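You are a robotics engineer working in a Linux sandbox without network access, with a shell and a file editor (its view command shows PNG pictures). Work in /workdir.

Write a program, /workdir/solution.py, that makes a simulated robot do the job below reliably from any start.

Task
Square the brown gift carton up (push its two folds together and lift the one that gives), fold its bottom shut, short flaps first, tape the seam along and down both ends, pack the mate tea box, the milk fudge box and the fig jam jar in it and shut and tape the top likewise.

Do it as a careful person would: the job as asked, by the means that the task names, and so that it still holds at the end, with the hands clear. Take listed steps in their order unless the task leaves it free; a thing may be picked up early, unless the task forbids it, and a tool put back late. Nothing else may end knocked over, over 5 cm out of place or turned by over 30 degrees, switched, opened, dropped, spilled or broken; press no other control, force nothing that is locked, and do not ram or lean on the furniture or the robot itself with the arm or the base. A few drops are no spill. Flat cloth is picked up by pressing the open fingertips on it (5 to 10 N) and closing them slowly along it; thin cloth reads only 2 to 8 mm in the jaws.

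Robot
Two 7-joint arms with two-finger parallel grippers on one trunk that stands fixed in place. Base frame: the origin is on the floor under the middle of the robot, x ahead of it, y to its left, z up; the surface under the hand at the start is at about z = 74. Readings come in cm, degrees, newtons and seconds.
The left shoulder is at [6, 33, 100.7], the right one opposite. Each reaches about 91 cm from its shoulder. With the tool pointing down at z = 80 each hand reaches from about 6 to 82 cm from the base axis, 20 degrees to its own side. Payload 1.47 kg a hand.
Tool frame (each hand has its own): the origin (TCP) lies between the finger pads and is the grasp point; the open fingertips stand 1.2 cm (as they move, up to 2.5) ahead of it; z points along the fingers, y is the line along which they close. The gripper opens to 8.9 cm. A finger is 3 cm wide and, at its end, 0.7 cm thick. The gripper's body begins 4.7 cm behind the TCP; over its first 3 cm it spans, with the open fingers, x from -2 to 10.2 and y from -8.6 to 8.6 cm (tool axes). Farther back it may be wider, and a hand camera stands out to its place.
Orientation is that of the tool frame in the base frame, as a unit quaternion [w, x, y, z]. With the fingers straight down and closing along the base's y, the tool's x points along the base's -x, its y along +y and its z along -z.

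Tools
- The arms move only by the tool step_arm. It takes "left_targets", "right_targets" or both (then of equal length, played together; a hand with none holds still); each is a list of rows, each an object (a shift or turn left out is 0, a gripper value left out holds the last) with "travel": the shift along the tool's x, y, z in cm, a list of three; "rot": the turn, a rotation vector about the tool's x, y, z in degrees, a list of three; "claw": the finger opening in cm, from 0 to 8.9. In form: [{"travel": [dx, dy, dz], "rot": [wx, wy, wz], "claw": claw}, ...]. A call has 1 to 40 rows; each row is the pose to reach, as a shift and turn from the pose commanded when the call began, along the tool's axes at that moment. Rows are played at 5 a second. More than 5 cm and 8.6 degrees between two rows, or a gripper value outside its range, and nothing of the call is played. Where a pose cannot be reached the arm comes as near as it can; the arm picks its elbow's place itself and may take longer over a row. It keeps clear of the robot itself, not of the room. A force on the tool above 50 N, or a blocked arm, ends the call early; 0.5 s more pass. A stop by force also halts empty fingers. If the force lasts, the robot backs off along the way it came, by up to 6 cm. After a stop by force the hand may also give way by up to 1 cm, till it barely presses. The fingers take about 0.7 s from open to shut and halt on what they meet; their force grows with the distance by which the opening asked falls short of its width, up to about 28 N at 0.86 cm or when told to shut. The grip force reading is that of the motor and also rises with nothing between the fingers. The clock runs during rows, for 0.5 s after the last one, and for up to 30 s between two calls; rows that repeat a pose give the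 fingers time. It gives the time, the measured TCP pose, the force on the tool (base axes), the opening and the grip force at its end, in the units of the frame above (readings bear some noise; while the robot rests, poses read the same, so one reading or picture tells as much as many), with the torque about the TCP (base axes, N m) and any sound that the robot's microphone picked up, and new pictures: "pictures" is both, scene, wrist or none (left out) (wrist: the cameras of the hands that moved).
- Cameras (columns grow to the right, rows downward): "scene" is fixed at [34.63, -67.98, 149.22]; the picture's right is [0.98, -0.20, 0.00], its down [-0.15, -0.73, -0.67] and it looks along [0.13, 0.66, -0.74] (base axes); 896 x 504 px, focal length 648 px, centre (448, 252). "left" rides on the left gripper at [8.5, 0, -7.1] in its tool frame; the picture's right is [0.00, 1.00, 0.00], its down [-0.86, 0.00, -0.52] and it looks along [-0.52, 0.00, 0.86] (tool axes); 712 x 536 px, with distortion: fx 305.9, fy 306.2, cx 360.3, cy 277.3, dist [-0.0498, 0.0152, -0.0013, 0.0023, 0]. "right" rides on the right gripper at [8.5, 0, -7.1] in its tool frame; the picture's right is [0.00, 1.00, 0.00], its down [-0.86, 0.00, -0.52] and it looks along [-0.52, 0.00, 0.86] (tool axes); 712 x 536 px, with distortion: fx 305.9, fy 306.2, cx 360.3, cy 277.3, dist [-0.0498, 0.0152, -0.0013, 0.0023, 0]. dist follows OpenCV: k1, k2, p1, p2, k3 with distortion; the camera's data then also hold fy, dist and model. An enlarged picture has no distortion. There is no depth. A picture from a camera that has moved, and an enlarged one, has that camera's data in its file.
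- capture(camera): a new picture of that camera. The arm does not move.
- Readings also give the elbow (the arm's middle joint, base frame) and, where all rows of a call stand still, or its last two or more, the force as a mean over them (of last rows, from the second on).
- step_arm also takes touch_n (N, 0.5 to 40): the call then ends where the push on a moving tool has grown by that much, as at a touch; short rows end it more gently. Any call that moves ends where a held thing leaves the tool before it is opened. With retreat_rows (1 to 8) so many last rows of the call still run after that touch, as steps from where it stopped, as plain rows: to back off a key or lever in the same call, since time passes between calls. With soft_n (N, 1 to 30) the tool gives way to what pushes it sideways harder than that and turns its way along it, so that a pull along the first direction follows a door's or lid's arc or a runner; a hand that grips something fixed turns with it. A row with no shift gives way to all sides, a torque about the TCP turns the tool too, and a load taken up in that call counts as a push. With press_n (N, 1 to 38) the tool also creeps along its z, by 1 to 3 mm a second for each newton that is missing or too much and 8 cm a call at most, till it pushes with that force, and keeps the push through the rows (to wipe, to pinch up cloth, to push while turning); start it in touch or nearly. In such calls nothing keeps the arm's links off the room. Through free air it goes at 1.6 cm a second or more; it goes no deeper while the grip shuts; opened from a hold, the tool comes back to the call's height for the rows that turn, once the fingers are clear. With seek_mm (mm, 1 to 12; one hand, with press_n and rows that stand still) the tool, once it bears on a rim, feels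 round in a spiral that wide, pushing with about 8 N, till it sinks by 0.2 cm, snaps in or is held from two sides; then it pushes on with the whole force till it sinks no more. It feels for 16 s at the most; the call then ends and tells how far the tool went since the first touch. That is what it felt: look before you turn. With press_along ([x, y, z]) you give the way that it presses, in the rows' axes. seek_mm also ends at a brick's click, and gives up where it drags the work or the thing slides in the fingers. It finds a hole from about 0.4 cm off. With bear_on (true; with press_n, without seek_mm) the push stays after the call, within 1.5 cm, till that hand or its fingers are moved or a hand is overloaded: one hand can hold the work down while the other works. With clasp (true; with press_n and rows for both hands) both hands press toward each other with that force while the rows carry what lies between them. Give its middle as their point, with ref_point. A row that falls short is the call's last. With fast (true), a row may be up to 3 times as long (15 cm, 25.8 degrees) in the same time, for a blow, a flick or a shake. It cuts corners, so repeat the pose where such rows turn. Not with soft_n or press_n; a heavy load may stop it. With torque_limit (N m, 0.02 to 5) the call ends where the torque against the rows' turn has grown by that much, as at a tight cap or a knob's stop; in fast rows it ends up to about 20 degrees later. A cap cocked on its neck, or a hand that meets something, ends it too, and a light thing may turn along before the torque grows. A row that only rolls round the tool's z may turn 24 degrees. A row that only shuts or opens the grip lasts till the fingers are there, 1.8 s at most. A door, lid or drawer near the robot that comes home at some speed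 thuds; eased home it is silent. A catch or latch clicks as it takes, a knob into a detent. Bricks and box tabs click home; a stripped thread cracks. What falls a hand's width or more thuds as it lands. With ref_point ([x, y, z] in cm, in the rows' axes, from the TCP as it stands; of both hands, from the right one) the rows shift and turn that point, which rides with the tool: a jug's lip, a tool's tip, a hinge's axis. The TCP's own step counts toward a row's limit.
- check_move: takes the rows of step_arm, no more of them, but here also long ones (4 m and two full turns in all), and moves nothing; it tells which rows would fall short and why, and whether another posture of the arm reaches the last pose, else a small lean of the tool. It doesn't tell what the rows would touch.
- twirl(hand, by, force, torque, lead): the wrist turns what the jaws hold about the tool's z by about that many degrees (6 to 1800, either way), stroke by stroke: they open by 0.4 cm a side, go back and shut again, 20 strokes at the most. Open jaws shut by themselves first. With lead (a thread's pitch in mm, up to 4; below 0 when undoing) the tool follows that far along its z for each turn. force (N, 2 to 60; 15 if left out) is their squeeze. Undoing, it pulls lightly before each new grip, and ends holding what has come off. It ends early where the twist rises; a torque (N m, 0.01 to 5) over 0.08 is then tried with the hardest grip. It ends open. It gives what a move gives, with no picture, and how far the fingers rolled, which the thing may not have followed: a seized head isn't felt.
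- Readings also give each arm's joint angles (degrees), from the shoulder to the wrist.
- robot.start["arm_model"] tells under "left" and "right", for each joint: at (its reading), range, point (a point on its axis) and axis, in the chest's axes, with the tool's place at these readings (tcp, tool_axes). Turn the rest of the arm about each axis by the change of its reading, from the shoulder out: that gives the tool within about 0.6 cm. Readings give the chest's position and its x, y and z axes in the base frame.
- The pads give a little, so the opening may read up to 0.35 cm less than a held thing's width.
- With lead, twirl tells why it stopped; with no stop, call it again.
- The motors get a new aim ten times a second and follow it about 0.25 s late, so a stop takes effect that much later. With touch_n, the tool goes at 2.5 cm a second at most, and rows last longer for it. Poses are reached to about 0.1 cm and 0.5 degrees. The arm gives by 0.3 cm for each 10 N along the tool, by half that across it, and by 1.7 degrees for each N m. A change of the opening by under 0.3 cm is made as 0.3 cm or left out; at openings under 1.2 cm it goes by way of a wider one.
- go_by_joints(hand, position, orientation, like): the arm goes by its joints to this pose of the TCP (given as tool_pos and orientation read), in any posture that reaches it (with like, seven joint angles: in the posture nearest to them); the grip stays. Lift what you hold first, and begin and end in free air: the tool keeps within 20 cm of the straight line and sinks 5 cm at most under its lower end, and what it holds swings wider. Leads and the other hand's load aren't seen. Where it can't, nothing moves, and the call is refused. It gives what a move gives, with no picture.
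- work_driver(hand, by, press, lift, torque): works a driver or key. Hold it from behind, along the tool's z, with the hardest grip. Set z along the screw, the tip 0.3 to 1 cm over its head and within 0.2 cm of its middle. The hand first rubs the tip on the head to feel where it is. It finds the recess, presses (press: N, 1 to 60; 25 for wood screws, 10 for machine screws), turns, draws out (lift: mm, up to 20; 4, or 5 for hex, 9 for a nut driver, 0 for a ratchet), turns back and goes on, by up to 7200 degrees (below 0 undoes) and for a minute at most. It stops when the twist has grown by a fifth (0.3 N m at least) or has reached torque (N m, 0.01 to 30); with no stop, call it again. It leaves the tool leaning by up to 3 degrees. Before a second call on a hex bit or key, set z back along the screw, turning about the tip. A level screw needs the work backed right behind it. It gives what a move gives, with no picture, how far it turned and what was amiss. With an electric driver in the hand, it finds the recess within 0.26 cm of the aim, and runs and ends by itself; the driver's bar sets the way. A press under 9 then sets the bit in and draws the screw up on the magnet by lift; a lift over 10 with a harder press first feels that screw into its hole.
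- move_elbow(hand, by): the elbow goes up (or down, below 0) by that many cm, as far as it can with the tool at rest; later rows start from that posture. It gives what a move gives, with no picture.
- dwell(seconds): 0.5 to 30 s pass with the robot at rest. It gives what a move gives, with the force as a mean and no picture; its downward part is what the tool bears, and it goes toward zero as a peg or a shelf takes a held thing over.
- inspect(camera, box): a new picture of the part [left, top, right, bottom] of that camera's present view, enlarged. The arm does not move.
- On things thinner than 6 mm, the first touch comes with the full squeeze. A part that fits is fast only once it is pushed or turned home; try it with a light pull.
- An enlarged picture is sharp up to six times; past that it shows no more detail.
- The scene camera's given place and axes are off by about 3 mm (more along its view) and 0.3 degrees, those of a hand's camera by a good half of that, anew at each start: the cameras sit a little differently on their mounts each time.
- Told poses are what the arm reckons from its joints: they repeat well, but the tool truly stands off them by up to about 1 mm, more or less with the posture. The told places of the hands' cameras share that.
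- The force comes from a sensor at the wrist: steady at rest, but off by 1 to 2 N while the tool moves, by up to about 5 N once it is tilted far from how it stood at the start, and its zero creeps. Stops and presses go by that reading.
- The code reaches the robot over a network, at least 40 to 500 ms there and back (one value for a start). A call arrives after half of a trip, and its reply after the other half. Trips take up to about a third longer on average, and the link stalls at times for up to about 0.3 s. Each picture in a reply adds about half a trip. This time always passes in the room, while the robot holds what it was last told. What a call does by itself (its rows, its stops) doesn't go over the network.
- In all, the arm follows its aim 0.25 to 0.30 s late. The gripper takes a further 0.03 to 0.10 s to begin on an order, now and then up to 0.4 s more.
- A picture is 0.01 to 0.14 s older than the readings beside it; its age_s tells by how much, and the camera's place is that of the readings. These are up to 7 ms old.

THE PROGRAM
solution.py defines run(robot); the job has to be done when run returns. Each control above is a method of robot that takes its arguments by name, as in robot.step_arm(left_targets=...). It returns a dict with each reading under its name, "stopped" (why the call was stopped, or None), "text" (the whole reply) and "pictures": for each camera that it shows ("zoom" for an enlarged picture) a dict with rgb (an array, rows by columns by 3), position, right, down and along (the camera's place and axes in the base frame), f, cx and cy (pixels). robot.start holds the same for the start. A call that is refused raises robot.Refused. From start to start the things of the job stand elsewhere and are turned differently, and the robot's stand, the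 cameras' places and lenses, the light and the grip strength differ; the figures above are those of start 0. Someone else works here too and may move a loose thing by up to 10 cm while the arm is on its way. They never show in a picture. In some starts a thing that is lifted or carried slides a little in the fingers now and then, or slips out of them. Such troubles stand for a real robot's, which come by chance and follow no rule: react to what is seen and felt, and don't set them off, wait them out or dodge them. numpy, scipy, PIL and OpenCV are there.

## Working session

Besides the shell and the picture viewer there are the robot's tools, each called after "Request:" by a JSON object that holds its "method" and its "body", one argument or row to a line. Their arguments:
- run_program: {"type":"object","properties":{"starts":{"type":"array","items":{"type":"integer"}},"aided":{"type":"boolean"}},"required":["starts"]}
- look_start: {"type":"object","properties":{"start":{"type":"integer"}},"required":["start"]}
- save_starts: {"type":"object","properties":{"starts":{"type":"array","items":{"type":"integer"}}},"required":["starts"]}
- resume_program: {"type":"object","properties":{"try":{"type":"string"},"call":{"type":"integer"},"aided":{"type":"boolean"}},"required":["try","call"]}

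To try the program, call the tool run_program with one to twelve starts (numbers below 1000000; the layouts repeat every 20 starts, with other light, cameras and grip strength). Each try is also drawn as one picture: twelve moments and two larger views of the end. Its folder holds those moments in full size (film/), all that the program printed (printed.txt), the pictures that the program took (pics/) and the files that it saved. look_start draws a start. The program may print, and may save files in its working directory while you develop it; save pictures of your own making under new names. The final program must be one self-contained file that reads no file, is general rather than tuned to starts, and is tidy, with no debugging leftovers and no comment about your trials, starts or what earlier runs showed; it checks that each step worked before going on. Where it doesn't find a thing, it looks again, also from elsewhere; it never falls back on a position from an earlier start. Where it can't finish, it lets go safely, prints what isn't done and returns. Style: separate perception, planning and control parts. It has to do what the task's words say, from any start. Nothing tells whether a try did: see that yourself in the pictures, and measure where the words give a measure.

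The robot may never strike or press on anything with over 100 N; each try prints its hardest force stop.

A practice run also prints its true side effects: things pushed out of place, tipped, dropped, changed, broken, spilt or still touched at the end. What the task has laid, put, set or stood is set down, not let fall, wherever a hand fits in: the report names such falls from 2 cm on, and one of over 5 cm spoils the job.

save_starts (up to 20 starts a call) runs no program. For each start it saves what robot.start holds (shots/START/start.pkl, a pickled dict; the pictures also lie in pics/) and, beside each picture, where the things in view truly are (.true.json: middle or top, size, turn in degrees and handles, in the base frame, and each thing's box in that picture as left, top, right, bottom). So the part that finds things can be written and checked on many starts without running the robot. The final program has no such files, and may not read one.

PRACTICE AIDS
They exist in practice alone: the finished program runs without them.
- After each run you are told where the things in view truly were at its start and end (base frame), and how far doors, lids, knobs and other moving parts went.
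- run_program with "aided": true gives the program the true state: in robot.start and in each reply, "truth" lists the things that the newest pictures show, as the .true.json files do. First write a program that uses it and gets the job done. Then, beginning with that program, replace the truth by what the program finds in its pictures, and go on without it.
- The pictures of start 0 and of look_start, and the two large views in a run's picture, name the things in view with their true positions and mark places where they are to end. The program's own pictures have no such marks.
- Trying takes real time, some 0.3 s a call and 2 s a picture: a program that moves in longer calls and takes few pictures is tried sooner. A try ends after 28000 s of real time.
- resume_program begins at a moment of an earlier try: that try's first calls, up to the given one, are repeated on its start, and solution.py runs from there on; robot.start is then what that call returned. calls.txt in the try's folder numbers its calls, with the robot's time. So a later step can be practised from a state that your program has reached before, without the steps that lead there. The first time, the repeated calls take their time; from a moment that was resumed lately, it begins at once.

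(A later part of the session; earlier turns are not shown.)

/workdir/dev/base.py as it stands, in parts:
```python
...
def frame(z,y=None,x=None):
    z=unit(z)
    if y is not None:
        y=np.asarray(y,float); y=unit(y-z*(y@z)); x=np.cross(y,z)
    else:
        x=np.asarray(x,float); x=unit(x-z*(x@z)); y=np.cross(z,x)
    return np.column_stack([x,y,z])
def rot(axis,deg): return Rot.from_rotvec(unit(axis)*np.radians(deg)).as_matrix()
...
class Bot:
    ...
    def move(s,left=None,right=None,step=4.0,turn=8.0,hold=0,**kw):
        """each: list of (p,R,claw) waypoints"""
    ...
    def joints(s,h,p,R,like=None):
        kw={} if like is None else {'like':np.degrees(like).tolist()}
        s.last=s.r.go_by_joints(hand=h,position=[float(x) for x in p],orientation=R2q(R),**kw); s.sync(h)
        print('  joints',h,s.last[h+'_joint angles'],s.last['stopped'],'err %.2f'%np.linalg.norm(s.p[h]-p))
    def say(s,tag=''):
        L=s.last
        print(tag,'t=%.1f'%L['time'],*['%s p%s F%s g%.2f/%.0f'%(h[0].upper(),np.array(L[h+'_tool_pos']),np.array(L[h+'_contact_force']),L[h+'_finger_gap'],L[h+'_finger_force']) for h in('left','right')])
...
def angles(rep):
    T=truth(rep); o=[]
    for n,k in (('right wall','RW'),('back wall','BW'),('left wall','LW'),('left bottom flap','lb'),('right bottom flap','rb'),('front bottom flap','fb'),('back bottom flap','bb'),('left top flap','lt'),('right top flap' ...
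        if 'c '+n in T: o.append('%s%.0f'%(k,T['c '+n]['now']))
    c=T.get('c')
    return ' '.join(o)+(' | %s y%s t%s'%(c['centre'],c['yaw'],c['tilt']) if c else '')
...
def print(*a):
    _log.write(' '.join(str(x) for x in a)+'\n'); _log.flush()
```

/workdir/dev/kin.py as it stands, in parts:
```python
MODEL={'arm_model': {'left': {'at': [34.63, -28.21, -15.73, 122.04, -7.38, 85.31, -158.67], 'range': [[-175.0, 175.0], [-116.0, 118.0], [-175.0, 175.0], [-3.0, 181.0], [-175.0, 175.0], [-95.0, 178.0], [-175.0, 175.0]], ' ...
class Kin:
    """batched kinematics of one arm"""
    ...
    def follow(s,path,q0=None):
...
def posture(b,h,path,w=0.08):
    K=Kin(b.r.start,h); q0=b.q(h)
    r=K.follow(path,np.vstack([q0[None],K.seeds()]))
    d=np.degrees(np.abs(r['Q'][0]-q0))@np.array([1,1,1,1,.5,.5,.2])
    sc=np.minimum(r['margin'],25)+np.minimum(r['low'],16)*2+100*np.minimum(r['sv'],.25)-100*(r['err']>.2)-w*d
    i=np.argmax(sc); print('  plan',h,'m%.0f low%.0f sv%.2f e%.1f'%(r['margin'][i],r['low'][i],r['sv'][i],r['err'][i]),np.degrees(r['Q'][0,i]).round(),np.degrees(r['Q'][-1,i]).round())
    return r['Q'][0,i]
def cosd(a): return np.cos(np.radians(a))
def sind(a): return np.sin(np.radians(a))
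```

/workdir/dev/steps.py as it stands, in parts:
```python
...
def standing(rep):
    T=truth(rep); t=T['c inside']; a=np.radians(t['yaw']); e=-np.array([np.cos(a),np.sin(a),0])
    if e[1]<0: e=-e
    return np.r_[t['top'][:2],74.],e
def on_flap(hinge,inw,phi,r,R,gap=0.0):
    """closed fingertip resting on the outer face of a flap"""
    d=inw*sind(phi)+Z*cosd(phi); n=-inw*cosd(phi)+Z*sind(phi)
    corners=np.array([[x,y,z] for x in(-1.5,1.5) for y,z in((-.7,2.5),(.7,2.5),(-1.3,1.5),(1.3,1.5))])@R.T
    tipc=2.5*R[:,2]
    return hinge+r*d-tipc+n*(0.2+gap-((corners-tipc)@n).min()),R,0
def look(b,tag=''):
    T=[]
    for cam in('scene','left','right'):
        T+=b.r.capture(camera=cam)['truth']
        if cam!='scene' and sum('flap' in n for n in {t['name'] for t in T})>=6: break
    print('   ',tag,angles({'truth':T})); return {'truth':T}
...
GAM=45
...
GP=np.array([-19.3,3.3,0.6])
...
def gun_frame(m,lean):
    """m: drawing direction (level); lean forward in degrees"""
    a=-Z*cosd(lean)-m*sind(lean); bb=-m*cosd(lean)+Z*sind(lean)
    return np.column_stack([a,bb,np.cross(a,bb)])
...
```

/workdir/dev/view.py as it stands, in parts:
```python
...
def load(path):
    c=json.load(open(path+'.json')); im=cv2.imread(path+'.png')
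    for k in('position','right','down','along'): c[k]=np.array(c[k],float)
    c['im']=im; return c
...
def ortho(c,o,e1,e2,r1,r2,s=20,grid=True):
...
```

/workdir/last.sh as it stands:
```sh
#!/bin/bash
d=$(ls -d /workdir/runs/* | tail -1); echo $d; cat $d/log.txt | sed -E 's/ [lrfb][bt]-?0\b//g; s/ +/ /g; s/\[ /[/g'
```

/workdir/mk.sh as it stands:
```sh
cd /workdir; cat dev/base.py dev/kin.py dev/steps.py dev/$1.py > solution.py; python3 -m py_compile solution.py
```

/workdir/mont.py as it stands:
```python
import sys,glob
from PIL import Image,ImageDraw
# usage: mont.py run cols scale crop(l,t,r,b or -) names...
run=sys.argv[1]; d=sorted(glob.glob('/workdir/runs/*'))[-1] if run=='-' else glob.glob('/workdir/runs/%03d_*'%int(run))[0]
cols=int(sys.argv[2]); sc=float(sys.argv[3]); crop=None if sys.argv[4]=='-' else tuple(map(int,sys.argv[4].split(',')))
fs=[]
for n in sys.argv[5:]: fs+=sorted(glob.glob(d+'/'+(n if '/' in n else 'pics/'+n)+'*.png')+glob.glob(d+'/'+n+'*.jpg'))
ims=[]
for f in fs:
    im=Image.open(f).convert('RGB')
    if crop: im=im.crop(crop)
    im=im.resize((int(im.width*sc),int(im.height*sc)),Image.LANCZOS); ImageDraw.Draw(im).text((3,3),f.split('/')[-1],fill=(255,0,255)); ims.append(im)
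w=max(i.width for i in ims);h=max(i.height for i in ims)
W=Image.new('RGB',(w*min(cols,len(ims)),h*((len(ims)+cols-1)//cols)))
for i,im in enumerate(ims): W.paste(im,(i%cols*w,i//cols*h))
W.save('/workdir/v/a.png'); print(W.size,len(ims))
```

View /workdir/v/a.png

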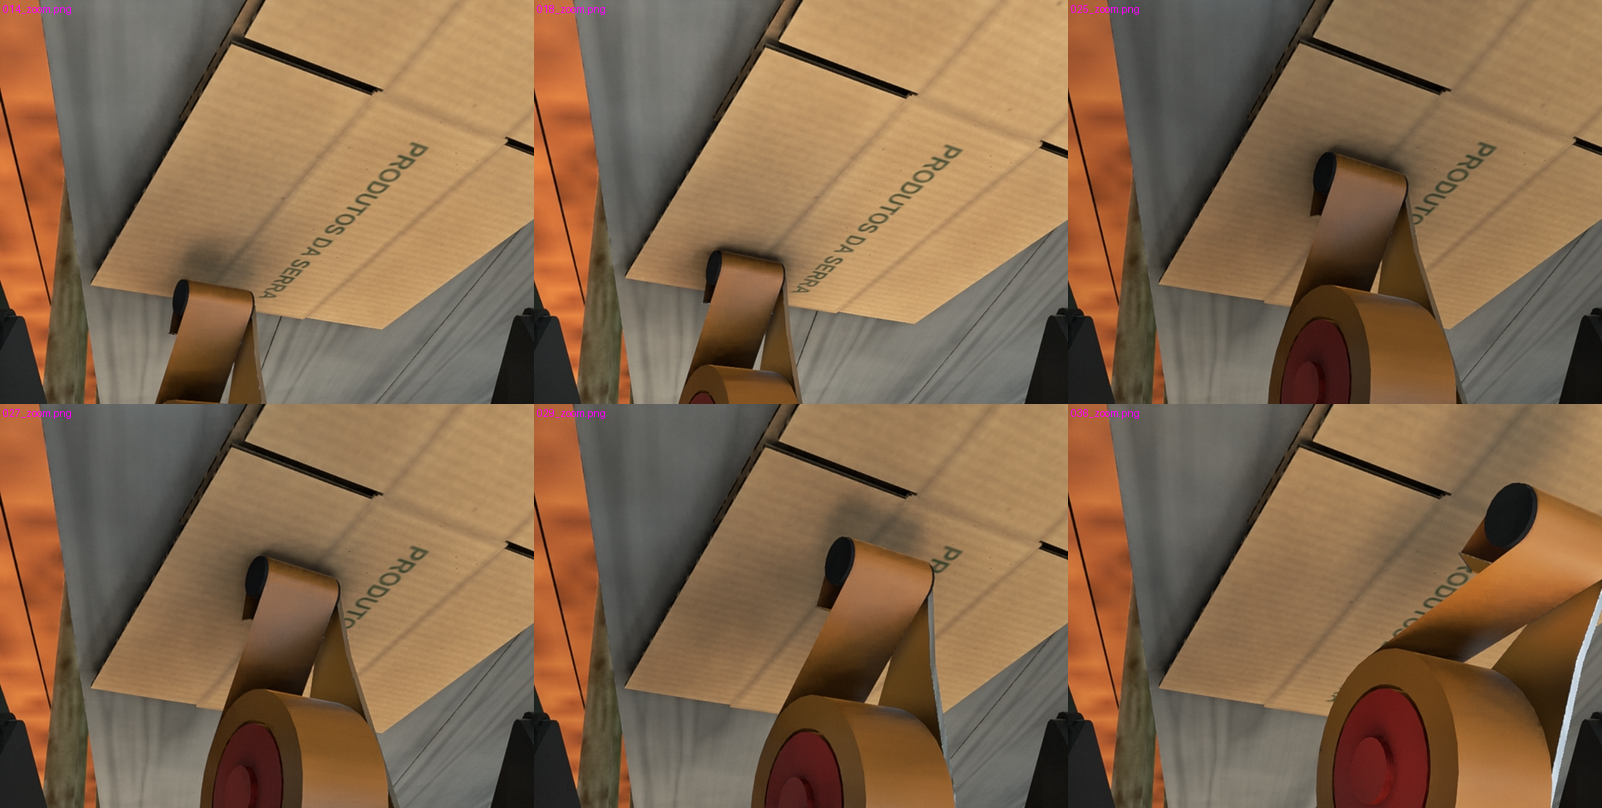

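```bash
cd /workdir && grep -l "tape gun" runs/*/log.txt; ls runs/00[2-6]*/pics | grep -E "png|:" | tr '\n' ' '; python3 mont.py 15 2 1.1 - 006_r 012_s 035_s 035_r; python3 -c "
import json
for t in json.load(open('shots/0/pics/000_scene.true.json'))if isinstance(json.load(open('shots/0/pics/000_scene.true.json')),list) else json.load(open('shots/0/pics/000_scene.true.json'))['things']: print(t)
" | cut -c1-330
```

```text
runs/015_start0/log.txt
runs/002_start0/pics: 000_left.png 000_right.png 000_scene.png 001_zoom.png 002_right.png 003_right.png 004_zoom.png 005_right.png 007_zoom.png 008_right.png 009_zoom.png runs/003_start0/pics: 000_left.png 000_right.png 000_scene.png 005_left.png 005_right.png 005_scene.png 006_scene.png 007_scene.png 008_scene.png 009_scene.png 010_scene.png 011_scene.png 012_scene.png 013_scene.png 014_scene.png 015_scene.png 016_scene.png 017_scene.png 018_right.png runs/004_start0/pics: 000_left.png 000_right.png 000_scene.png runs/005_start0/pics: 000_left.png 000_right.png 000_scene.png 005_left.png 005_right.png 005_scene.png 007_scene.png 008_scene.png 009_scene.png 010_scene.png 011_scene.png 012_scene.png 013_scene.png 014_scene.png 015_scene.png 016_scene.png 017_scene.png 018_scene.png 019_scene.png 020_scene.png 021_right.png runs/006_start0/pics: 000_left.png 000_right.png 000_scene.png 005_scene.png 006_scene.png 007_scene.png 008_scene.png 009_scene.png 010_scene.png 011_scene.png 012_scene.png 013_scene.png 014_scene.png 015_scene.png 016_scene.png 017_scene.png 018_scene.png 019_scene.png 020_left.png 020_right.png 020_scene.png 023_scene.png (1970, 1178) 4
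{'name': 'brown gift carton', 'centre': [47.9, -6.2, 74.2], 'size': [24.0, 10.1, 0.4], 'yaw': -110.0, 'tilt': 0, 'foot_top_z': [74.0, 74.3]}
{'name': 'mate tea box', 'centre': [42.2, 16.9, 76.0], 'size': [11.0, 5.0, 4.0], 'yaw': -154.0, 'tilt': 0, 'foot_top_z': [74.0, 78.0], 'box': [357, 146, 427, 204]}
{'name': 'brown gift carton inside', 'top': [43.7, -4.7, 82.8], 'size': [22.8, 15.8], 'yaw': -110.0}
{'name': 'milk fudge box', 'centre': [54.4, 27.5, 75.5], 'size': [9.5, 4.8, 3.0], 'yaw': 64.0, 'tilt': 0, 'foot_top_z': [74.0, 77.0], 'box': [431, 108, 469, 155]}
{'name': 'fig jam jar', 'centre': [41.1, 29.4, 77.0], 'size': [5.4, 5.4, 6.1], 'yaw': -80.0, 'tilt': 0, 'foot_top_z': [74.0, 80.1], 'box': [370, 106, 392, 148]}
{'name': 'brown gift carton back bottom flap', 'centre': [33.4, -19.1, 75.2], 'handles': [[28.8, -21.6, 75.2]], 'moves': 'turns', 'axis': [-0.34, -0.94, 0.0], 'pivot': [37.4, -20.5, 75.2], 'now': 0.0, 'shut_open': [90.0, 0.0], 'box': [311, 289, 413, 446]}
{'name': 'brown gift carton back wall', 'centre': [42.2, -22.2, 75.2], 'moves': 'turns', 'axis': [-0.94, 0.34, 0.0], 'pivot': [38.2, -33.5, 75.0], 'now': 178.0, 'shut_open': [90.0, 0.0], 'box': [378, 294, 484, 461]}
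{'name': 'brown gift carton right bottom flap', 'centre': [32.6, -22.5, 74.5], 'handles': [[30.2, -18.8, 74.4]], 'moves': 'turns', 'axis': [0.34, 0.94, -0.03], 'pivot': [36.6, -24.0, 74.5], 'now': -0.0, 'shut_open': [90.0, 0.0], 'box': [314, 438, 378, 448]}
{'name': 'brown gift carton front bottom flap', 'centre': [39.1, -3.1, 74.2], 'handles': [[37.2, 1.8, 74.2]], 'moves': 'turns', 'axis': [0.34, 0.94, 0.0], 'pivot': [43.2, -4.5, 74.2], 'now': 0.0, 'shut_open': [90.0, 0.0], 'box': [358, 214, 413, 296]}
{'name': 'brown gift carton right wall', 'centre': [41.0, -25.6, 74.5], 'moves': 'turns', 'axis': [-0.94, 0.34, 0.0], 'pivot': [43.9, -17.5, 74.3], 'now': 2.0, 'shut_open': [90.0, 0.0], 'box': [381, 450, 458, 462]}
{'name': 'brown gift carton left bottom flap', 'centre': [40.7, 0.1, 74.9], 'handles': [[36.5, -1.3, 75.0]], 'moves': 'turns', 'axis': [-0.34, -0.94, 0.03], 'pivot': [44.7, -1.4, 74.9], 'now': 0.0, 'shut_open': [90.0, 0.0], 'box': [359, 212, 434, 294]}
{'name': 'brown gift carton left wall', 'centre': [49.1, -2.9, 74.9], 'moves': 'turns', 'axis': [-0.94, 0.34, 0.0], 'pivot': [46.3, -10.9, 75.0], 'now': 2.0, 'shut_open': [90.0, 0.0], 'box': [416, 216, 492, 302]}
{'name': 'brown gift carton back top flap', 'centre': [51.0, -25.4, 75.2], 'handles': [[54.3, -26.6, 75.2]], 'moves': 'turns', 'axis': [0.34, 0.94, 0.0], 'pivot': [47.0, -23.9, 75.2], 'now': 0.0, 'shut_open': [90.0, 0.0], 'box': [462, 304, 542, 468]}
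{'name': 'brown gift carton right top flap', 'centre': [49.5, -28.6, 74.5], 'handles': [[52.8, -29.8, 74.5]], 'moves': 'turns', 'axis': [-0.34, -0.94, 0.03], 'pivot': [45.4, -27.1, 74.5], 'now': -0.0, 'shut_open': [90.0, 0.0], 'box': [463, 458, 530, 469]}
{'name': 'brown gift carton front top flap', 'centre': [56.8, -9.4, 74.2], 'handles': [[60.1, -10.6, 74.2]], 'moves': 'turns', 'axis': [-0.34, -0.94, 0.0], 'pivot': [52.7, -8.0, 74.2], 'now': 0.0, 'shut_open': [90.0, 0.0], 'box': [484, 231, 547, 310]}
{'name': 'brown gift carton left top flap', 'centre': [57.6, -6.0, 74.9], 'handles': [[60.9, -7.2, 74.9]], 'moves': 'turns', 'axis': [0.34, 0.94, -0.03], 'pivot': [53.5, -4.5, 74.9], 'now': 0.0, 'shut_open': [90.0, 0.0], 'box': [481, 224, 545, 308]}
```

View /workdir/v/a.png

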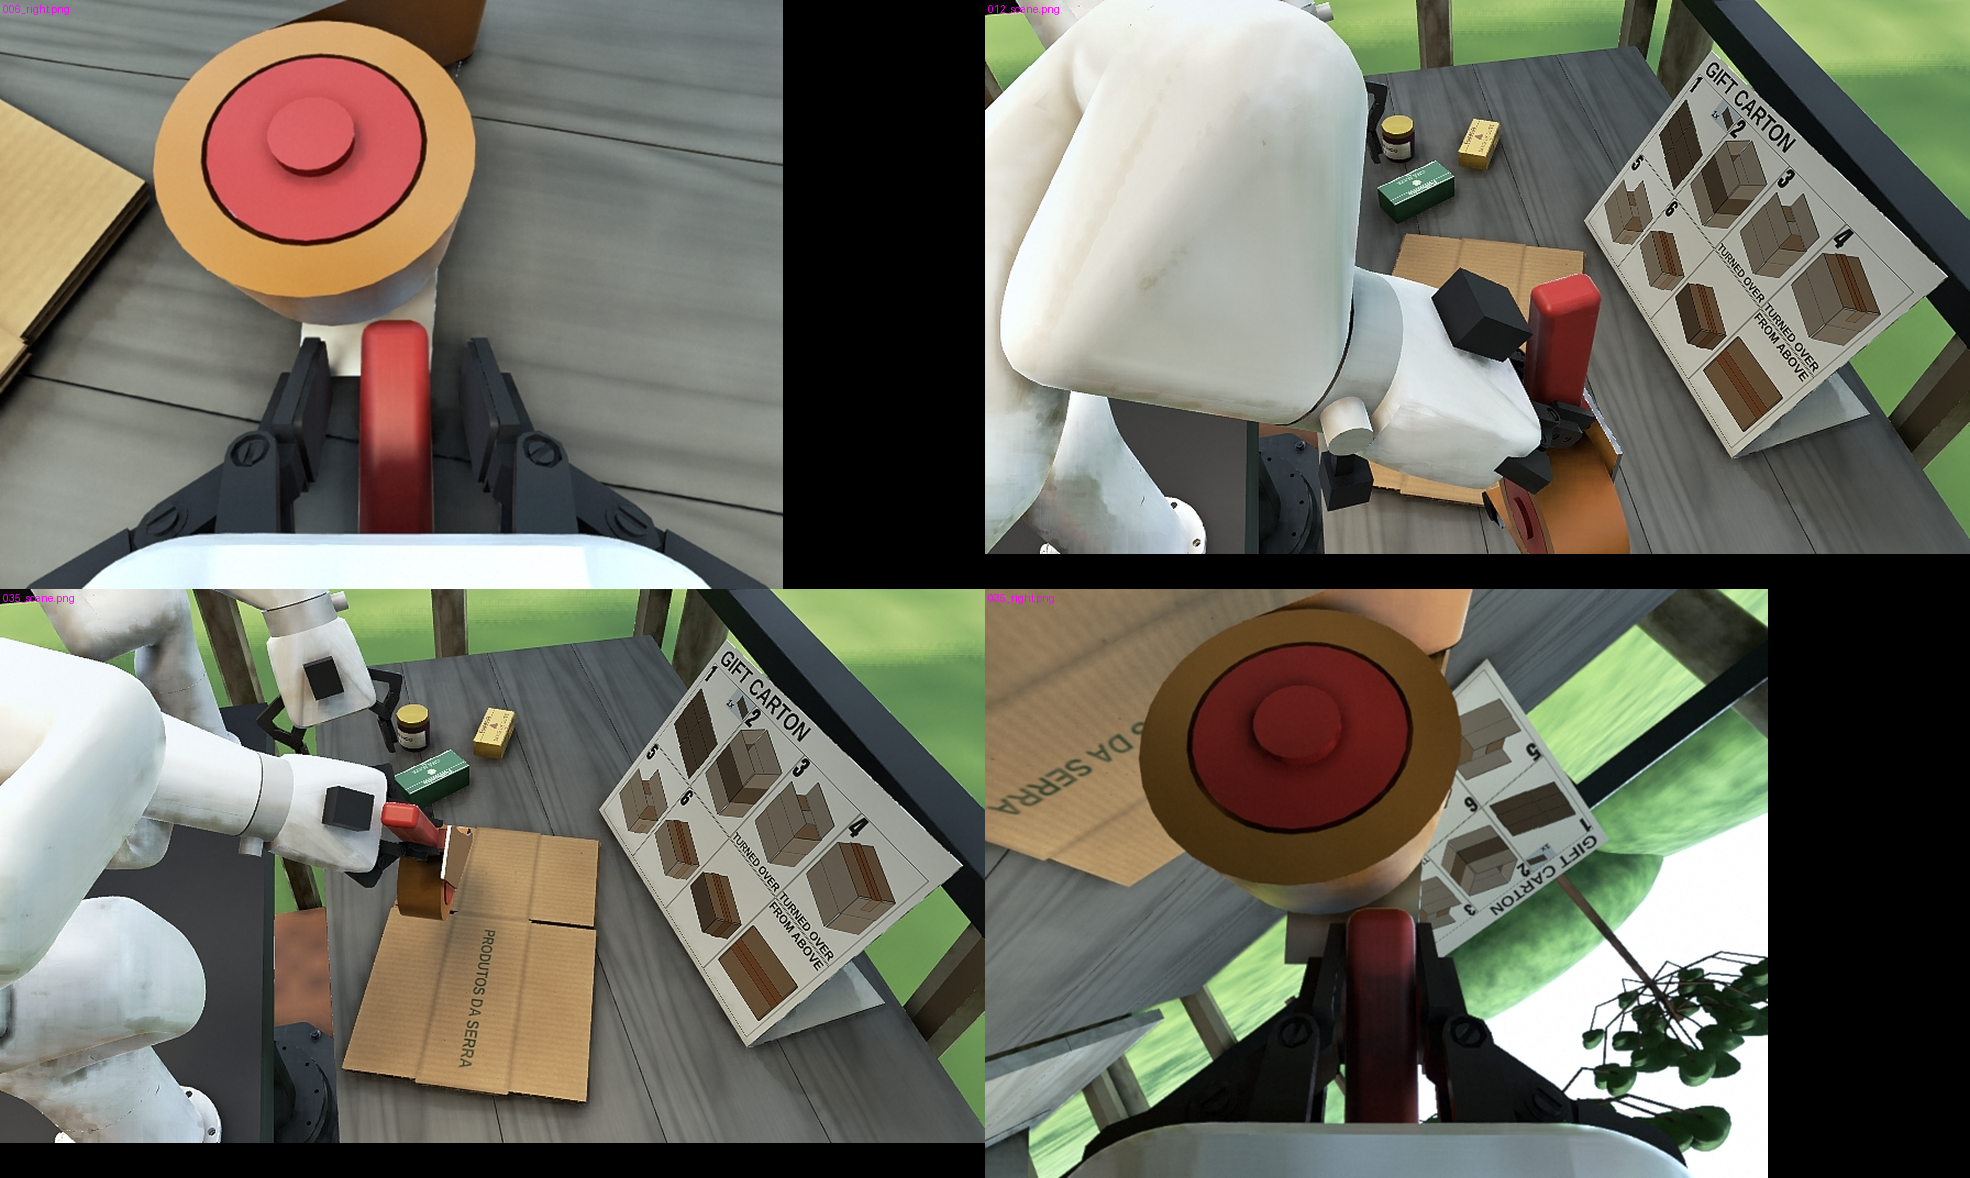

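```bash
cd /workdir && cat > dev/t2.py <<'E'
import sys; sys.path.insert(0,'dev')
from view import *
import glob
ims=[]
for s in range(20):
    c=load(f'shots/{s}/pics/000_scene')
    T={}
    for f in glob.glob(f'shots/{s}/pics/*.true.json'):
        j=json.load(open(f)); j=j if isinstance(j,list) else j['things']
        for t in j: T[t['name']]=t
    sc=3
    im=ortho(c,[0,0,74],np.array([0,-1,0.]),np.array([-1,0,0.]),(-50,75),(-95,-10),s=sc,grid=False)
    P=lambda x,y:(int((-y+50)*sc),int((-x+95)*sc))
    for x in range(20,91,10): cv2.line(im,P(x,50),P(x,46),(0,255,255),1); cv2.putText(im,str(x),P(x-1,45),0,.35,(0,255,255))
    for y in range(-60,41,20): cv2.line(im,P(10,y),P(14,y),(0,255,255),1); cv2.putText(im,str(y),P(11,y-1),0,.35,(0,255,255))
    o=[]
    for n,t in T.items():
        if 'size' in t and 'centre' in t:
            a=np.radians(t['yaw']); u=np.array([np.cos(a),np.sin(a)]); v=np.array([-u[1],u[0]])
            q=[np.array(t['centre'][:2])+i*u*t['size'][0]/2+j*v*t['size'][1]/2 for i,j in((1,1),(1,-1),(-1,-1),(-1,1))]
            cv2.polylines(im,[np.array([P(*p) for p in q])],True,(0,0,255),1)
            if 'carton'==n[-6:] or 'gun' in n or not any(k in n for k in('box','jar')): o.append((n[-6:],t['centre'][:2],t['yaw']))
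    print(s,o)
    cv2.putText(im,str(s),(5,15),0,.6,(255,0,255),2); ims.append(im)
cv2.imwrite('v/a.png',np.vstack([np.hstack(ims[i:i+5]) for i in range(0,20,5)]))
E
python3 dev/t2.py
```

```text
0 [('carton', [47.9, -6.2], -110.0)]
1 [('carton', [54.4, -16.8], -72.0)]
2 [('carton', [38.1, -10.9], -78.0)]
3 [('carton', [41.0, -14.7], -81.0)]
4 [('carton', [39.3, -16.2], -60.0), ('eaflet', [75.9, -24.5], -76.0), ('pe gun', [47.9, -58.6], 10.0)]
5 [('carton', [53.6, -15.7], -88.0)]
6 [('carton', [57.9, -9.8], -97.0)]
7 [('carton', [57.0, -12.6], -86.0)]
8 [('carton', [49.8, -18.4], -98.0)]
9 [('carton', [44.2, -11.7], -89.0), ('eaflet', [70.2, -18.8], -82.0), ('pe gun', [42.9, -53.6], 10.0)]
10 [('carton', [33.4, -11.5], -92.0), ('eaflet', [66.1, -16.9], -84.0)]
11 [('carton', [47.7, -5.6], -108.0), ('eaflet', [77.8, -4.7], -74.0)]
12 [('carton', [43.0, -13.7], -81.0)]
13 [('carton', [35.9, -11.4], -69.0)]
14 [('carton', [47.8, -5.2], -84.0)]
15 [('carton', [48.5, -8.5], -90.0)]
16 [('carton', [37.8, -17.7], -89.0)]
17 [('carton', [44.8, -14.8], -86.0)]
18 [('carton', [45.2, -11.4], -88.0)]
19 [('carton', [37.7, -7.0], -62.0), ('eaflet', [73.2, -9.1], -88.0)]
```

View /workdir/v/a.png

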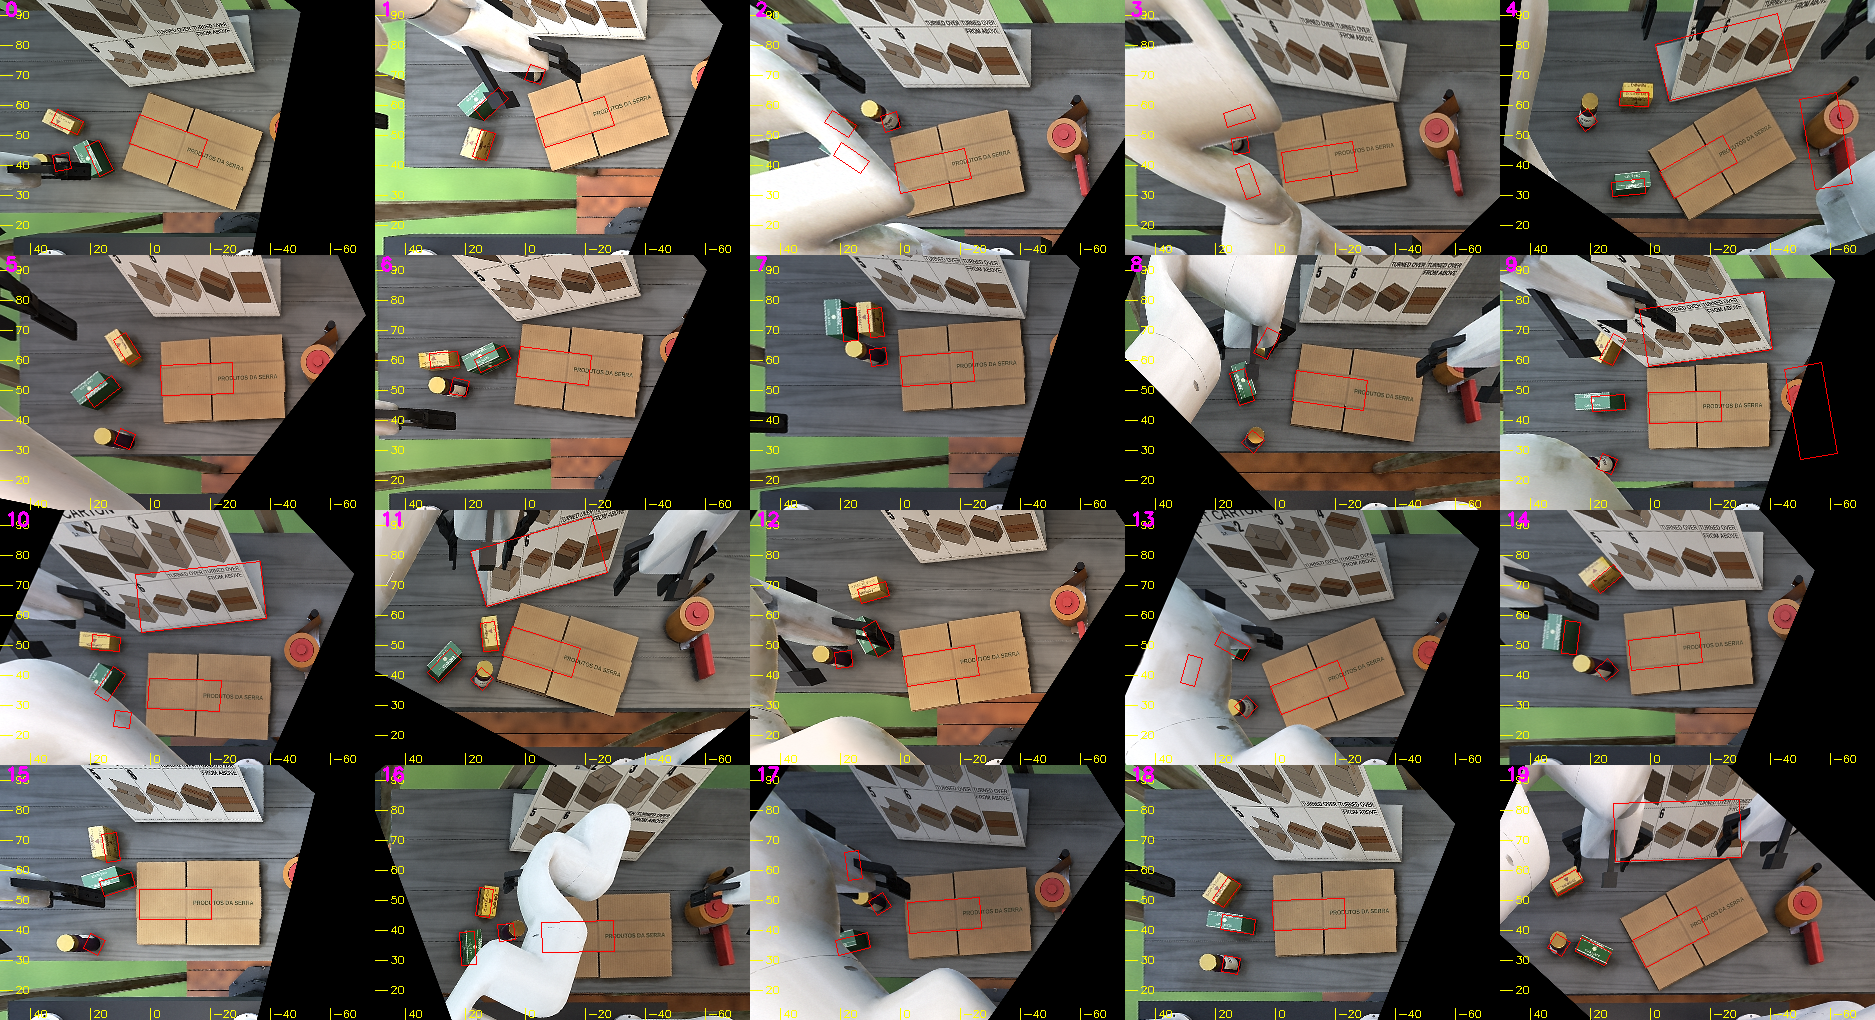

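```bash
cd /workdir
cat runs/014_start0/calls.txt | tail -3; cat runs/014_start0/log.txt | tail -4 | cut -c1-250
python3 - <<'E'
s=open('dev/kin.py').read()
s=s.replace("-100*(r['err']>.2)-w*d","-100*(r['err']>.2)-w*d+np.minimum(np.degrees(r['Q'][:,:,5].min(0))+15,0)")
open('dev/kin.py','w').write(s)
E
cat > dev/t3.py <<'E'
import os; os.chdir('/tmp')
exec(open('/workdir/dev/base.py').read().split("_log=")[0]); exec(open('/workdir/dev/kin.py').read()); exec(open('/workdir/dev/steps.py').read())
K=Kin(MODEL,'right')
def gt(GAM): return np.column_stack([[cosd(GAM),0,sind(GAM)],[0,-1,0],[sind(GAM),0,-cosd(GAM)]])
for GAM in(45,60):
 for xc in(35,50):
  for yaw in(0,20):
   for top in(92.7,84.2):
    e=rot(Z,-yaw)@Y; c=np.array([xc,-16,top]); path=[]
    for s,z,l in[(-13.6,-5,-30),(-13.6,-2,-25),(-13.6,0,-20),(-12,1.2,-10),(-8,1.2,0),(-4,1.2,10),(0,1.2,20),(4,1.2,30),(8,1.2,40),(12,1.2,50),(13.6,0,60),(13.6,-5,65)]:
        G=gun_frame(e,l); path.append((c+s*e+z*Z+G@GP,G@gt(GAM)))
    r=K.follow(path)
    sc=np.minimum(r['margin'],25)+np.minimum(r['low'],16)*2+100*np.minimum(r['sv'],.25)-100*(r['err']>.2)+np.minimum(np.degrees(r['Q'][:,:,5].min(0))+15,0)
    i=np.argmax(sc); print(GAM,xc,yaw,top,'m%.0f low%.0f sv%.2f e%.1f'%(r['margin'][i],r['low'][i],r['sv'][i],r['err'][i]),np.degrees(r['Q'][0,i]).round(),np.degrees(r['Q'][-1,i]).round())
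E
python3 dev/t3.py
```

```text
51 133.3 s dwell
52 133.3 s capture
53 133.4 s capture
50 t=111.0 L p[49.48 -6.88 98.4 ] F[ 0.7 -0.1 -0.1] g0.00/23 R p[ 43.13 -24.26  98.29] F[ 0.3 -0.3 -0.1] g0.00/23
    RW88 BW92 LW88 lb68 rb69 fb0 bb0 lt-0 rt-0 ft1 bt0 | [38.2, -12.3, 87.6] y-110.0 t90
     RW88 BW92 LW88 lb68 rb69 fb0 bb0 lt-0 rt-0 ft1 bt0 | [38.2, -12.3, 87.6] y-110.0 t90
     RW88 BW92 LW88 lb68 rb69 fb0 bb0 lt-0 rt-0 ft1 bt0 | [38.2, -12.3, 87.6] y-110.0 t90
45 35 0 92.7 m13 low20 sv0.26 e0.0 [  21. -103.  -58.  165.  -45.   61. -161.] [  55.   51.   46.   72.  -83.  130. -118.]
45 35 0 84.2 m7 low17 sv0.29 e0.0 [  10. -108.  -82.  172.  -63.   61. -168.] [  62.   54.   32.   74.  -74.  119. -111.]
45 35 20 92.7 m0 low18 sv0.31 e49.3 [ -10.  104. -152.  156.    2.  176.    6.] [  30.  108. -175.   85. -175.  165. -146.]
45 35 20 84.2 m0 low22 sv0.12 e23.6 [-175.   88.  144.  171.  152.  -43.   29.] [-117.  -89.  175.    6.   99.  -95.   38.]
45 50 0 92.7 m26 low34 sv0.23 e0.0 [  52.  -75.  -70.  147.  -58.   36. -149.] [  73.   52.   -8.   60.  -60.   99. -136.]
45 50 0 84.2 m28 low27 sv0.23 e0.0 [  53.  -77.  -86.  151.  -75.   28. -147.] [  79.   59.  -21.   62.  -50.   91. -131.]
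45 50 20 92.7 m14 low22 sv0.02 e7.6 [  39.  -99.  -56.  167.  -79.   58. -117.] [  67.   81.  -59.   20.   -9.  110. -155.]
45 50 20 84.2 m0 low14 sv0.21 e48.0 [  31. -116.  -85.  174. -104.   66. -123.] [ 175.  -85.  -95.   59. -129.  152. -121.]
60 35 0 92.7 m18 low23 sv0.15 e0.0 [  37.  -97.  -54.  153.  -41.   75. -157.] [  72.   58.   19.   46.  -64.  131. -128.]
60 35 0 84.2 m11 low22 sv0.18 e0.0 [  27.  -98.  -70.  162.  -52.   69. -164.] [  73.   62.   13.   51.  -56.  123. -121.]
60 35 20 92.7 m0 low21 sv0.25 e79.5 [ 174.  102.  145.  169.  -15.   76. -163.] [175. -30. 175.  96.  -5. 141. -69.]
60 35 20 84.2 m0 low13 sv0.21 e80.0 [ 163.  117.  120.  181.  -36.   83. -164.] [175. -39. 175. 101.  -7. 134. -65.]
60 50 0 92.7 m0 low39 sv0.21 e61.6 [158.  19. 175. 136.  46.  55. 136.] [175.  47. 175. 168. -15.  36. 175.]
60 50 0 84.2 m0 low16 sv0.26 e43.0 [  70. -112.  -70.  139.  -80.   79. -145.] [ 175.  -81.  -95.   73. -110.  153. -110.]
60 50 20 92.7 m24 low29 sv0.09 e13.9 [  41.  -85.  -53.  157.  -55.   57. -129.] [  71.   69.  -49.   39.   -9.  112. -151.]
60 50 20 84.2 m0 low38 sv0.28 e69.8 [164.  41. 175. 167.  51.  30. 148.] [175.  14. 175. 147. -23.  62. 175.]
```

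```bash
cd /workdir && cat >> dev/steps.py <<'E'
def long_flaps(b,c,e,zc,s0=7,r=6.3,last=90):
    """left hand takes the far flap and ends holding both at the seam"""
    f=np.cross(e,Z); HS=(('left',1),('right',-1))
    RR={h:frame(-Z*cosd(42)-sg*e*sind(42),x=sg*f) for h,sg in HS}
    def poses(phi):
        return {h:on_flap(c+sg*8.7*f+zc*Z+(s0+sg*np.interp(phi,[10,60],[0,2.2]))*e,-sg*f,phi,r,RR[h]) for h,sg in HS}
    P=poses(-22)
    for h,sg in HS:
        p,R,_=P[h]; b.joints(h,p+8*Z+3*sg*e,R,posture(b,h,[(p+8*Z+3*sg*e,R),(p,R)]+[poses(x)[h][:2] for x in(30,60,90)]))
    b.move(**P); prev=-22
    for phi in(30,60,80,last):
        L=[poses(x) for x in np.linspace(prev,phi,2+int(abs(phi-prev)/8))[1:]]; prev=phi
        rr=b.move(left=[l['left'] for l in L],right=[l['right'] for l in L],hold=2,touch_n=18,pictures='both'); b.say(phi); print('   ',angles(rr))
    p,R,_=poses(last)['left']; p=p-(8.7-r)*f
    b.move(left=(p,R,0),step=.6,hold=2); b.say('seam')
    rr=b.move(right=(b.p['right']+10*Z-8*e,None,None),step=1.5,hold=2,pictures='both'); b.say('held'); print('   ',angles(rr))
E
cat > dev/e7.py <<'E'
def run(robot):
    b=Bot(robot)
    T=look(b); c,e=standing(T); print(c,e)
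    long_flaps(b,c,e,18.65)
    look(b)
E
sh mk.sh e7
```

```text
(no output)
```

Request:
{"method": "resume_program", "body": {
  "try": "014_start0",
  "call": 53,
  "aided": true
}}

```text
start 0: the program ran to its end; ended at 153 s after 13 calls; force stops 1, the hardest at 54 N; side effects: none; picture: runs/016_start0/film.png
truly, at the start (base frame, cm): brown gift carton middle [47.9, -6.2, 74.2], turned -110.0 degrees; mate tea box middle [42.2, 16.9, 76.0], turned -154.0 degrees; brown gift carton inside top [43.7, -4.7, 82.8], turned -110.0 degrees; milk fudge box middle [54.4, 27.5, 75.5], turned 64.0 degrees; fig jam jar middle [41.1, 29.4, 77.0], turned -80.0 degrees; brown gift carton back bottom flap middle [33.4, -19.1, 75.2], turned to 0.0 degrees (shut 90.0, open 0.0); brown gift carton back wall middle [42.2, -22.2, 75.2], turned to 178.0 degrees (shut 90.0, open 0.0); brown gift carton right bottom flap middle [32.6, -22.5, 74.5], turned to -0.0 degrees (shut 90.0, open 0.0); brown gift carton front bottom flap middle [39.1, -3.1, 74.2], turned to 0.0 degrees (shut 90.0, open 0.0); brown gift carton right wall middle [41.0, -25.6, 74.5], turned to 2.0 degrees (shut 90.0, open 0.0); brown gift carton left bottom flap middle [40.7, 0.1, 74.9], turned to 0.0 degrees (shut 90.0, open 0.0); brown gift carton left wall middle [49.1, -2.9, 74.9], turned to 2.0 degrees (shut 90.0, open 0.0); brown gift carton back top flap middle [51.0, -25.4, 75.2], turned to 0.0 degrees (shut 90.0, open 0.0); brown gift carton right top flap middle [49.5, -28.6, 74.5], turned to -0.0 degrees (shut 90.0, open 0.0); brown gift carton front top flap middle [56.8, -9.4, 74.2], turned to 0.0 degrees (shut 90.0, open 0.0); brown gift carton left top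 flap middle [57.6, -6.0, 74.9], turned to 0.0 degrees (shut 90.0, open 0.0)
truly, at the end (base frame, cm): brown gift carton middle [34.2, -14.8, 87.6], turned -89.0 degrees; mate tea box middle [42.2, 16.9, 76.0], turned -154.0 degrees; brown gift carton inside top [42.8, -14.6, 92.1], turned -89.0 degrees; milk fudge box middle [54.4, 27.5, 75.5], turned 64.0 degrees; fig jam jar middle [41.1, 29.4, 77.0], turned -80.0 degrees; brown gift carton back bottom flap middle [51.4, -14.9, 97.0], turned to 1.4 degrees (shut 90.0, open 0.0); brown gift carton front bottom flap middle [34.3, -14.8, 97.0], turned to 1.3 degrees (shut 90.0, open 0.0); brown gift carton left bottom flap middle [42.6, -6.6, 94.0], turned to 67.8 degrees (shut 90.0, open 0.0); brown gift carton back wall middle [51.5, -14.9, 87.6], turned to 91.3 degrees (shut 90.0, open 0.0); brown gift carton left wall middle [42.6, -2.6, 87.6], turned to 88.7 degrees (shut 90.0, open 0.0); brown gift carton right bottom flap middle [43.1, -23.0, 93.9], turned to 68.9 degrees (shut 90.0, open 0.0); brown gift carton back top flap middle [51.5, -14.9, 78.3], turned to -0.1 degrees (shut 90.0, open 0.0); brown gift carton left top flap middle [42.6, -2.6, 78.7], turned to -0.0 degrees (shut 90.0, open 0.0); brown gift carton right wall middle [43.1, -27.0, 87.6], turned to 88.7 degrees (shut 90.0, open 0.0); leaflet middle [78.5, -12.9, 87.3], turned -83.0 degrees; brown gift carton front top flap middle [34.3, -14.8, 78.3], turned to 1.7 degrees (shut 90.0, open 0.0)
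truly, parts that move: brown gift carton back bottom flap turns from 90 (shut) to 0 (open) degrees: 0 at the start, 0 to 6.5 on the way, 1.4 at the end; brown gift carton back wall turns from 90 (shut) to 0 (open) degrees: 178 at the start, 90.1 to 178 on the way, 91.3 at the end; brown gift carton right bottom flap turns from 90 (shut) to 0 (open) degrees: -0 at the start, -0 to 127.1 on the way, 68.9 at the end; brown gift carton front bottom flap turns from 90 (shut) to 0 (open) degrees: 0 at the start, 0 to 6.3 on the way, 1.3 at the end; brown gift carton right wall turns from 90 (shut) to 0 (open) degrees: 2 at the start, 2 to 89.9 on the way, 88.7 at the end; brown gift carton left bottom flap turns from 90 (shut) to 0 (open) degrees: 0 at the start, 0 to 125.3 on the way, 67.8 at the end; brown gift carton left wall turns from 90 (shut) to 0 (open) degrees: 2 at the start, 2 to 89.9 on the way, 88.7 at the end; brown gift carton back top flap turns from 90 (shut) to 0 (open) degrees: 0 at the start, -0.2 to 0.8 on the way, -0.1 at the end
```

```bash
cd /workdir && ./last.sh | cut -c1-230; ls runs/016*/pics | grep png | tr '\n' ' '; tail -2 runs/016*/calls.txt
```

```text
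/workdir/runs/016_start0
 RW88 BW92 LW88 lb68 rb69 ft1 | [38.2, -12.3, 87.6] y-110.0 t90
[46.4 -15.3 74. ] [0.34 0.94 -0. ]
 plan left m31 low38 sv0.03 e0.0 [10. 61. 58. 28. -9. 90. 18.] [-27. 46. 70. 100. -2. 50. 13.]
 joints left [10.3, 60.3, 53.4, 28.4, -4.7, 89.4, 17.3] None err 0.09
 plan right m25 low35 sv0.36 e0.0 [89. -69. -46. 150. -41. 49. -92.] [95. -62. -78. 147. -54. 32. -105.]
 joints right [88.1, -67.8, -45.5, 150.1, -38.9, 48.0, -94.0] None err 0.04
30 t=142.3 L p[58.65 -9.52 101.33] F[3.3 -0.4 -0.8] g0.00/23 R p[39.01 -7.15 100.86] F[-2. 0.6 -0.3] g0.00/23
 RW90 BW90 LW90 lb68 rb69 fb6 bb6 | [38.6, -12.6, 87.6] y-108.0 t89
60 t=143.9 L p[58.81 -8.68 101.34] F[3.5 -0.6 -0.4] g0.00/22 R p[39.05 -7.23 100.84] F[-2.3 0.5 -0.3] g0.00/22
 RW90 BW90 LW90 lb68 rb69 fb6 bb6 | [39.0, -12.8, 87.6] y-105.0 t89
80 t=145.3 L p[58.96 -8.05 101.1 ] F[3.3 -0.4 -0.4] g0.00/22 R p[39.16 -7.26 100.8 ] F[-2.3 0.3 -0.2] g0.00/22
 RW90 BW90 LW90 lb68 rb69 fb6 bb6 ft1 | [39.1, -12.7, 87.7] y-103.0 t90
90 t=146.8 L p[59.09 -7.58 101.05] F[3.5 -0.7 -0.3] g0.00/22 R p[39.21 -7.3 100.59] F[-2.8 0.4 -0.4] g0.00/22
 RW90 BW90 LW90 lb68 rb69 fb6 bb6 ft1 | [39.4, -12.8, 87.7] y-101.0 t90
 ! left stopped stopped in row 12 (left hand): the force on the tool passed its limit at 54 N (the readings are from after the stop); the commanded pose is now the measured one err 8.87 8.1 [] [-24.0, 41.0, 66.3, 93.5, 4.6, 48.7, 
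seam t=149.7 L p[57.18 -5.91 100.48] F[4.2 -0.4 -0.3] g0.00/22 R p[37.28 -6.59 100.51] F[-3.7 -0.8 1.8] g0.00/23
 ! right stopped err 1.55 2.8 [] [85.1, -74.9, -43.4, 144.4, -31.9, 61.5, -103.6]
held t=152.6 L p[57.02 -5.95 100.43] F[0.5 0.2 -0.3] g0.00/23 R p[35.09 -14.11 110.56] F[0.2 -0.2 -0.5] g0.00/22
 RW89 BW91 LW89 lb68 rb69 fb1 bb1 ft2 | [34.2, -14.8, 87.6] y-89.0 t90
 RW89 BW91 LW89 lb68 rb69 fb1 bb1 ft2 | [34.2, -14.8, 87.6] y-89.0 t90
075_left.png 076_scene.png 077_left.png 081_left.png 081_right.png 081_scene.png 082_left.png 082_right.png 082_scene.png 083_left.png 083_right.png 083_scene.png 084_left.png 084_right.png 084_scene.png 086_right.png 086_scene.png 087_scene.png 088_left.png 65 152.7 s capture
66 152.8 s capture
```

```bash
cd /workdir && cat dev/e5.py; cut -c1-150 runs/013_start0/log.txt | tail -22; echo; cut -c1-150 runs/014_start0/log.txt | head -24; python3 mont.py 16 3 0.7 - 084_
```

```text
def run(robot):
    b=Bot(robot)
    c,e=standing(robot.start)
    short_flaps(b,c,e,18.65,[(60,0),(90,0),(20,0),(100,0),(110,0),(120,0),(40,0),(128,0),(50,0)])
    robot.dwell(seconds=20); look(b)
30 t=83.5 L p[50.26 -4.75 99.73] F[2.3 3.8 0.2] g0.00/22 R p[ 42.46 -26.24  99.67] F[-0.7 -4.3  0.2] g0.00/22
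    RW89 BW91 LW89 lb30 rb28 fb0 bb0 lt-0 rt-0 ft0 bt0 | [38.3, -12.3, 87.6] y-110.0 t90
0 t=86.2 L p[ 51.49  -1.24 100.04] F[ 0.8  0.  -0.2] g0.00/23 R p[ 41.09 -29.89  99.95] F[ 0.5 -0.4  0.3] g0.00/23
    RW88 BW92 LW88 lb12 rb11 fb0 bb0 lt-0 rt-0 ft1 bt0 | [38.3, -12.2, 87.6] y-110.0 t90
60 t=89.8 L p[49.67 -6.6  98.66] F[1.2 2.3 1.6] g0.00/22 R p[ 43.11 -24.46  98.61] F[-0.8 -2.9  1.6] g0.00/22
    RW89 BW91 LW89 lb46 rb45 fb0 bb0 lt-0 rt-0 ft1 bt1 | [38.4, -12.2, 87.6] y-110.0 t90
STOP
     RW88 BW92 LW88 lb22 rb22 fb0 bb0 lt-0 rt-0 ft1 bt1 | [38.3, -12.2, 87.6] y-110.0 t90
     RW88 BW92 LW88 lb22 rb22 fb0 bb0 lt-0 rt-0 ft1 bt1 | [38.3, -12.2, 87.6] y-110.0 t90

60 t=84.8 L p[49.38 -7.29 97.96] F[2.5 3.9 3. ] g0.00/22 R p[ 43.4  -23.74  97.86] F[-1.7 -4.8  3.3] g0.00/22
    RW89 BW91 LW89 lb57 rb56 fb0 bb0 lt-0 rt-0 ft0 bt1 | [38.4, -12.3, 87.6] y-110.0 t90
90 t=87.0 L p[48.85 -8.71 95.7 ] F[1.4 1.5 2.9] g0.00/22 R p[ 43.83 -22.36  95.6 ] F[ 0.1 -1.9  3.5] g0.00/22
    RW89 BW91 LW89 lb86 rb87 fb0 bb0 lt-0 rt-0 ft1 bt0 | [38.4, -12.3, 87.6] y-110.0 t90
20 t=91.0 L p[ 50.59  -3.73 100.07] F[ 0.8  0.1 -0.1] g0.00/23 R p[ 41.98 -27.35  99.94] F[ 0.4 -0.6  0. ] g0.00/23
    RW89 BW91 LW89 lb44 rb44 fb0 bb0 lt-0 rt-0 ft1 bt0 | [38.3, -12.3, 87.6] y-110.0 t90
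100 t=95.4 L p[48.78 -8.83 94.73] F[1.7 1.  3.7] g0.00/22 R p[ 43.88 -22.22  94.65] F[-0.1 -1.5  3.9] g0.00/22
    RW88 BW92 LW88 lb97 rb98 fb0 bb0 lt-0 rt-0 ft1 bt0 | [38.3, -12.3, 87.6] y-110.0 t90
110 t=96.9 L p[48.73 -8.89 93.72] F[1.3 0.1 3.5] g0.00/22 R p[ 43.85 -22.21  93.59] F[ 0.6 -1.   3.7] g0.00/22
    RW88 BW92 LW88 lb107 rb109 fb0 bb0 lt-0 rt-0 ft1 bt0 | [38.3, -12.3, 87.6] y-110.0 t90
120 t=98.4 L p[48.76 -8.74 92.76] F[ 0.8 -0.5  3.3] g0.00/22 R p[ 43.81 -22.35  92.59] F[0.1 0.3 3.3] g0.00/22
    RW88 BW92 LW88 lb117 rb119 fb0 bb0 lt-0 rt-0 ft1 bt0 | [38.3, -12.3, 87.6] y-110.0 t90
40 t=102.5 L p[49.76 -6.05 99.06] F[ 0.9  0.  -0.2] g0.00/23 R p[ 42.78 -25.07  98.97] F[ 0.5 -0.5 -0.1] g0.00/23
    RW88 BW92 LW88 lb62 rb63 fb0 bb0 lt-0 rt-0 ft1 bt0 | [38.3, -12.3, 87.6] y-110.0 t90
128 t=107.0 L p[48.81 -8.49 91.9 ] F[ 0.7 -0.5  3.1] g0.00/22 R p[ 43.68 -22.6   91.79] F[1.4 0.1 3.1] g0.00/22
    RW88 BW92 LW88 lb125 rb127 fb0 bb0 lt-0 rt-0 ft1 bt0 | [38.2, -12.3, 87.6] y-110.0 t90
50 t=111.0 L p[49.48 -6.88 98.4 ] F[ 0.7 -0.1 -0.1] g0.00/23 R p[ 43.13 -24.26  98.29] F[ 0.3 -0.3 -0.1] g0.00/23
    RW88 BW92 LW88 lb68 rb69 fb0 bb0 lt-0 rt-0 ft1 bt0 | [38.2, -12.3, 87.6] y-110.0 t90
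     RW88 BW92 LW88 lb68 rb69 fb0 bb0 lt-0 rt-0 ft1 bt0 | [38.2, -12.3, 87.6] y-110.0 t90
     RW88 BW92 LW88 lb68 rb69 fb0 bb0 lt-0 rt-0 ft1 bt0 | [38.2, -12.3, 87.6] y-110.0 t90
(1881, 375) 3
```

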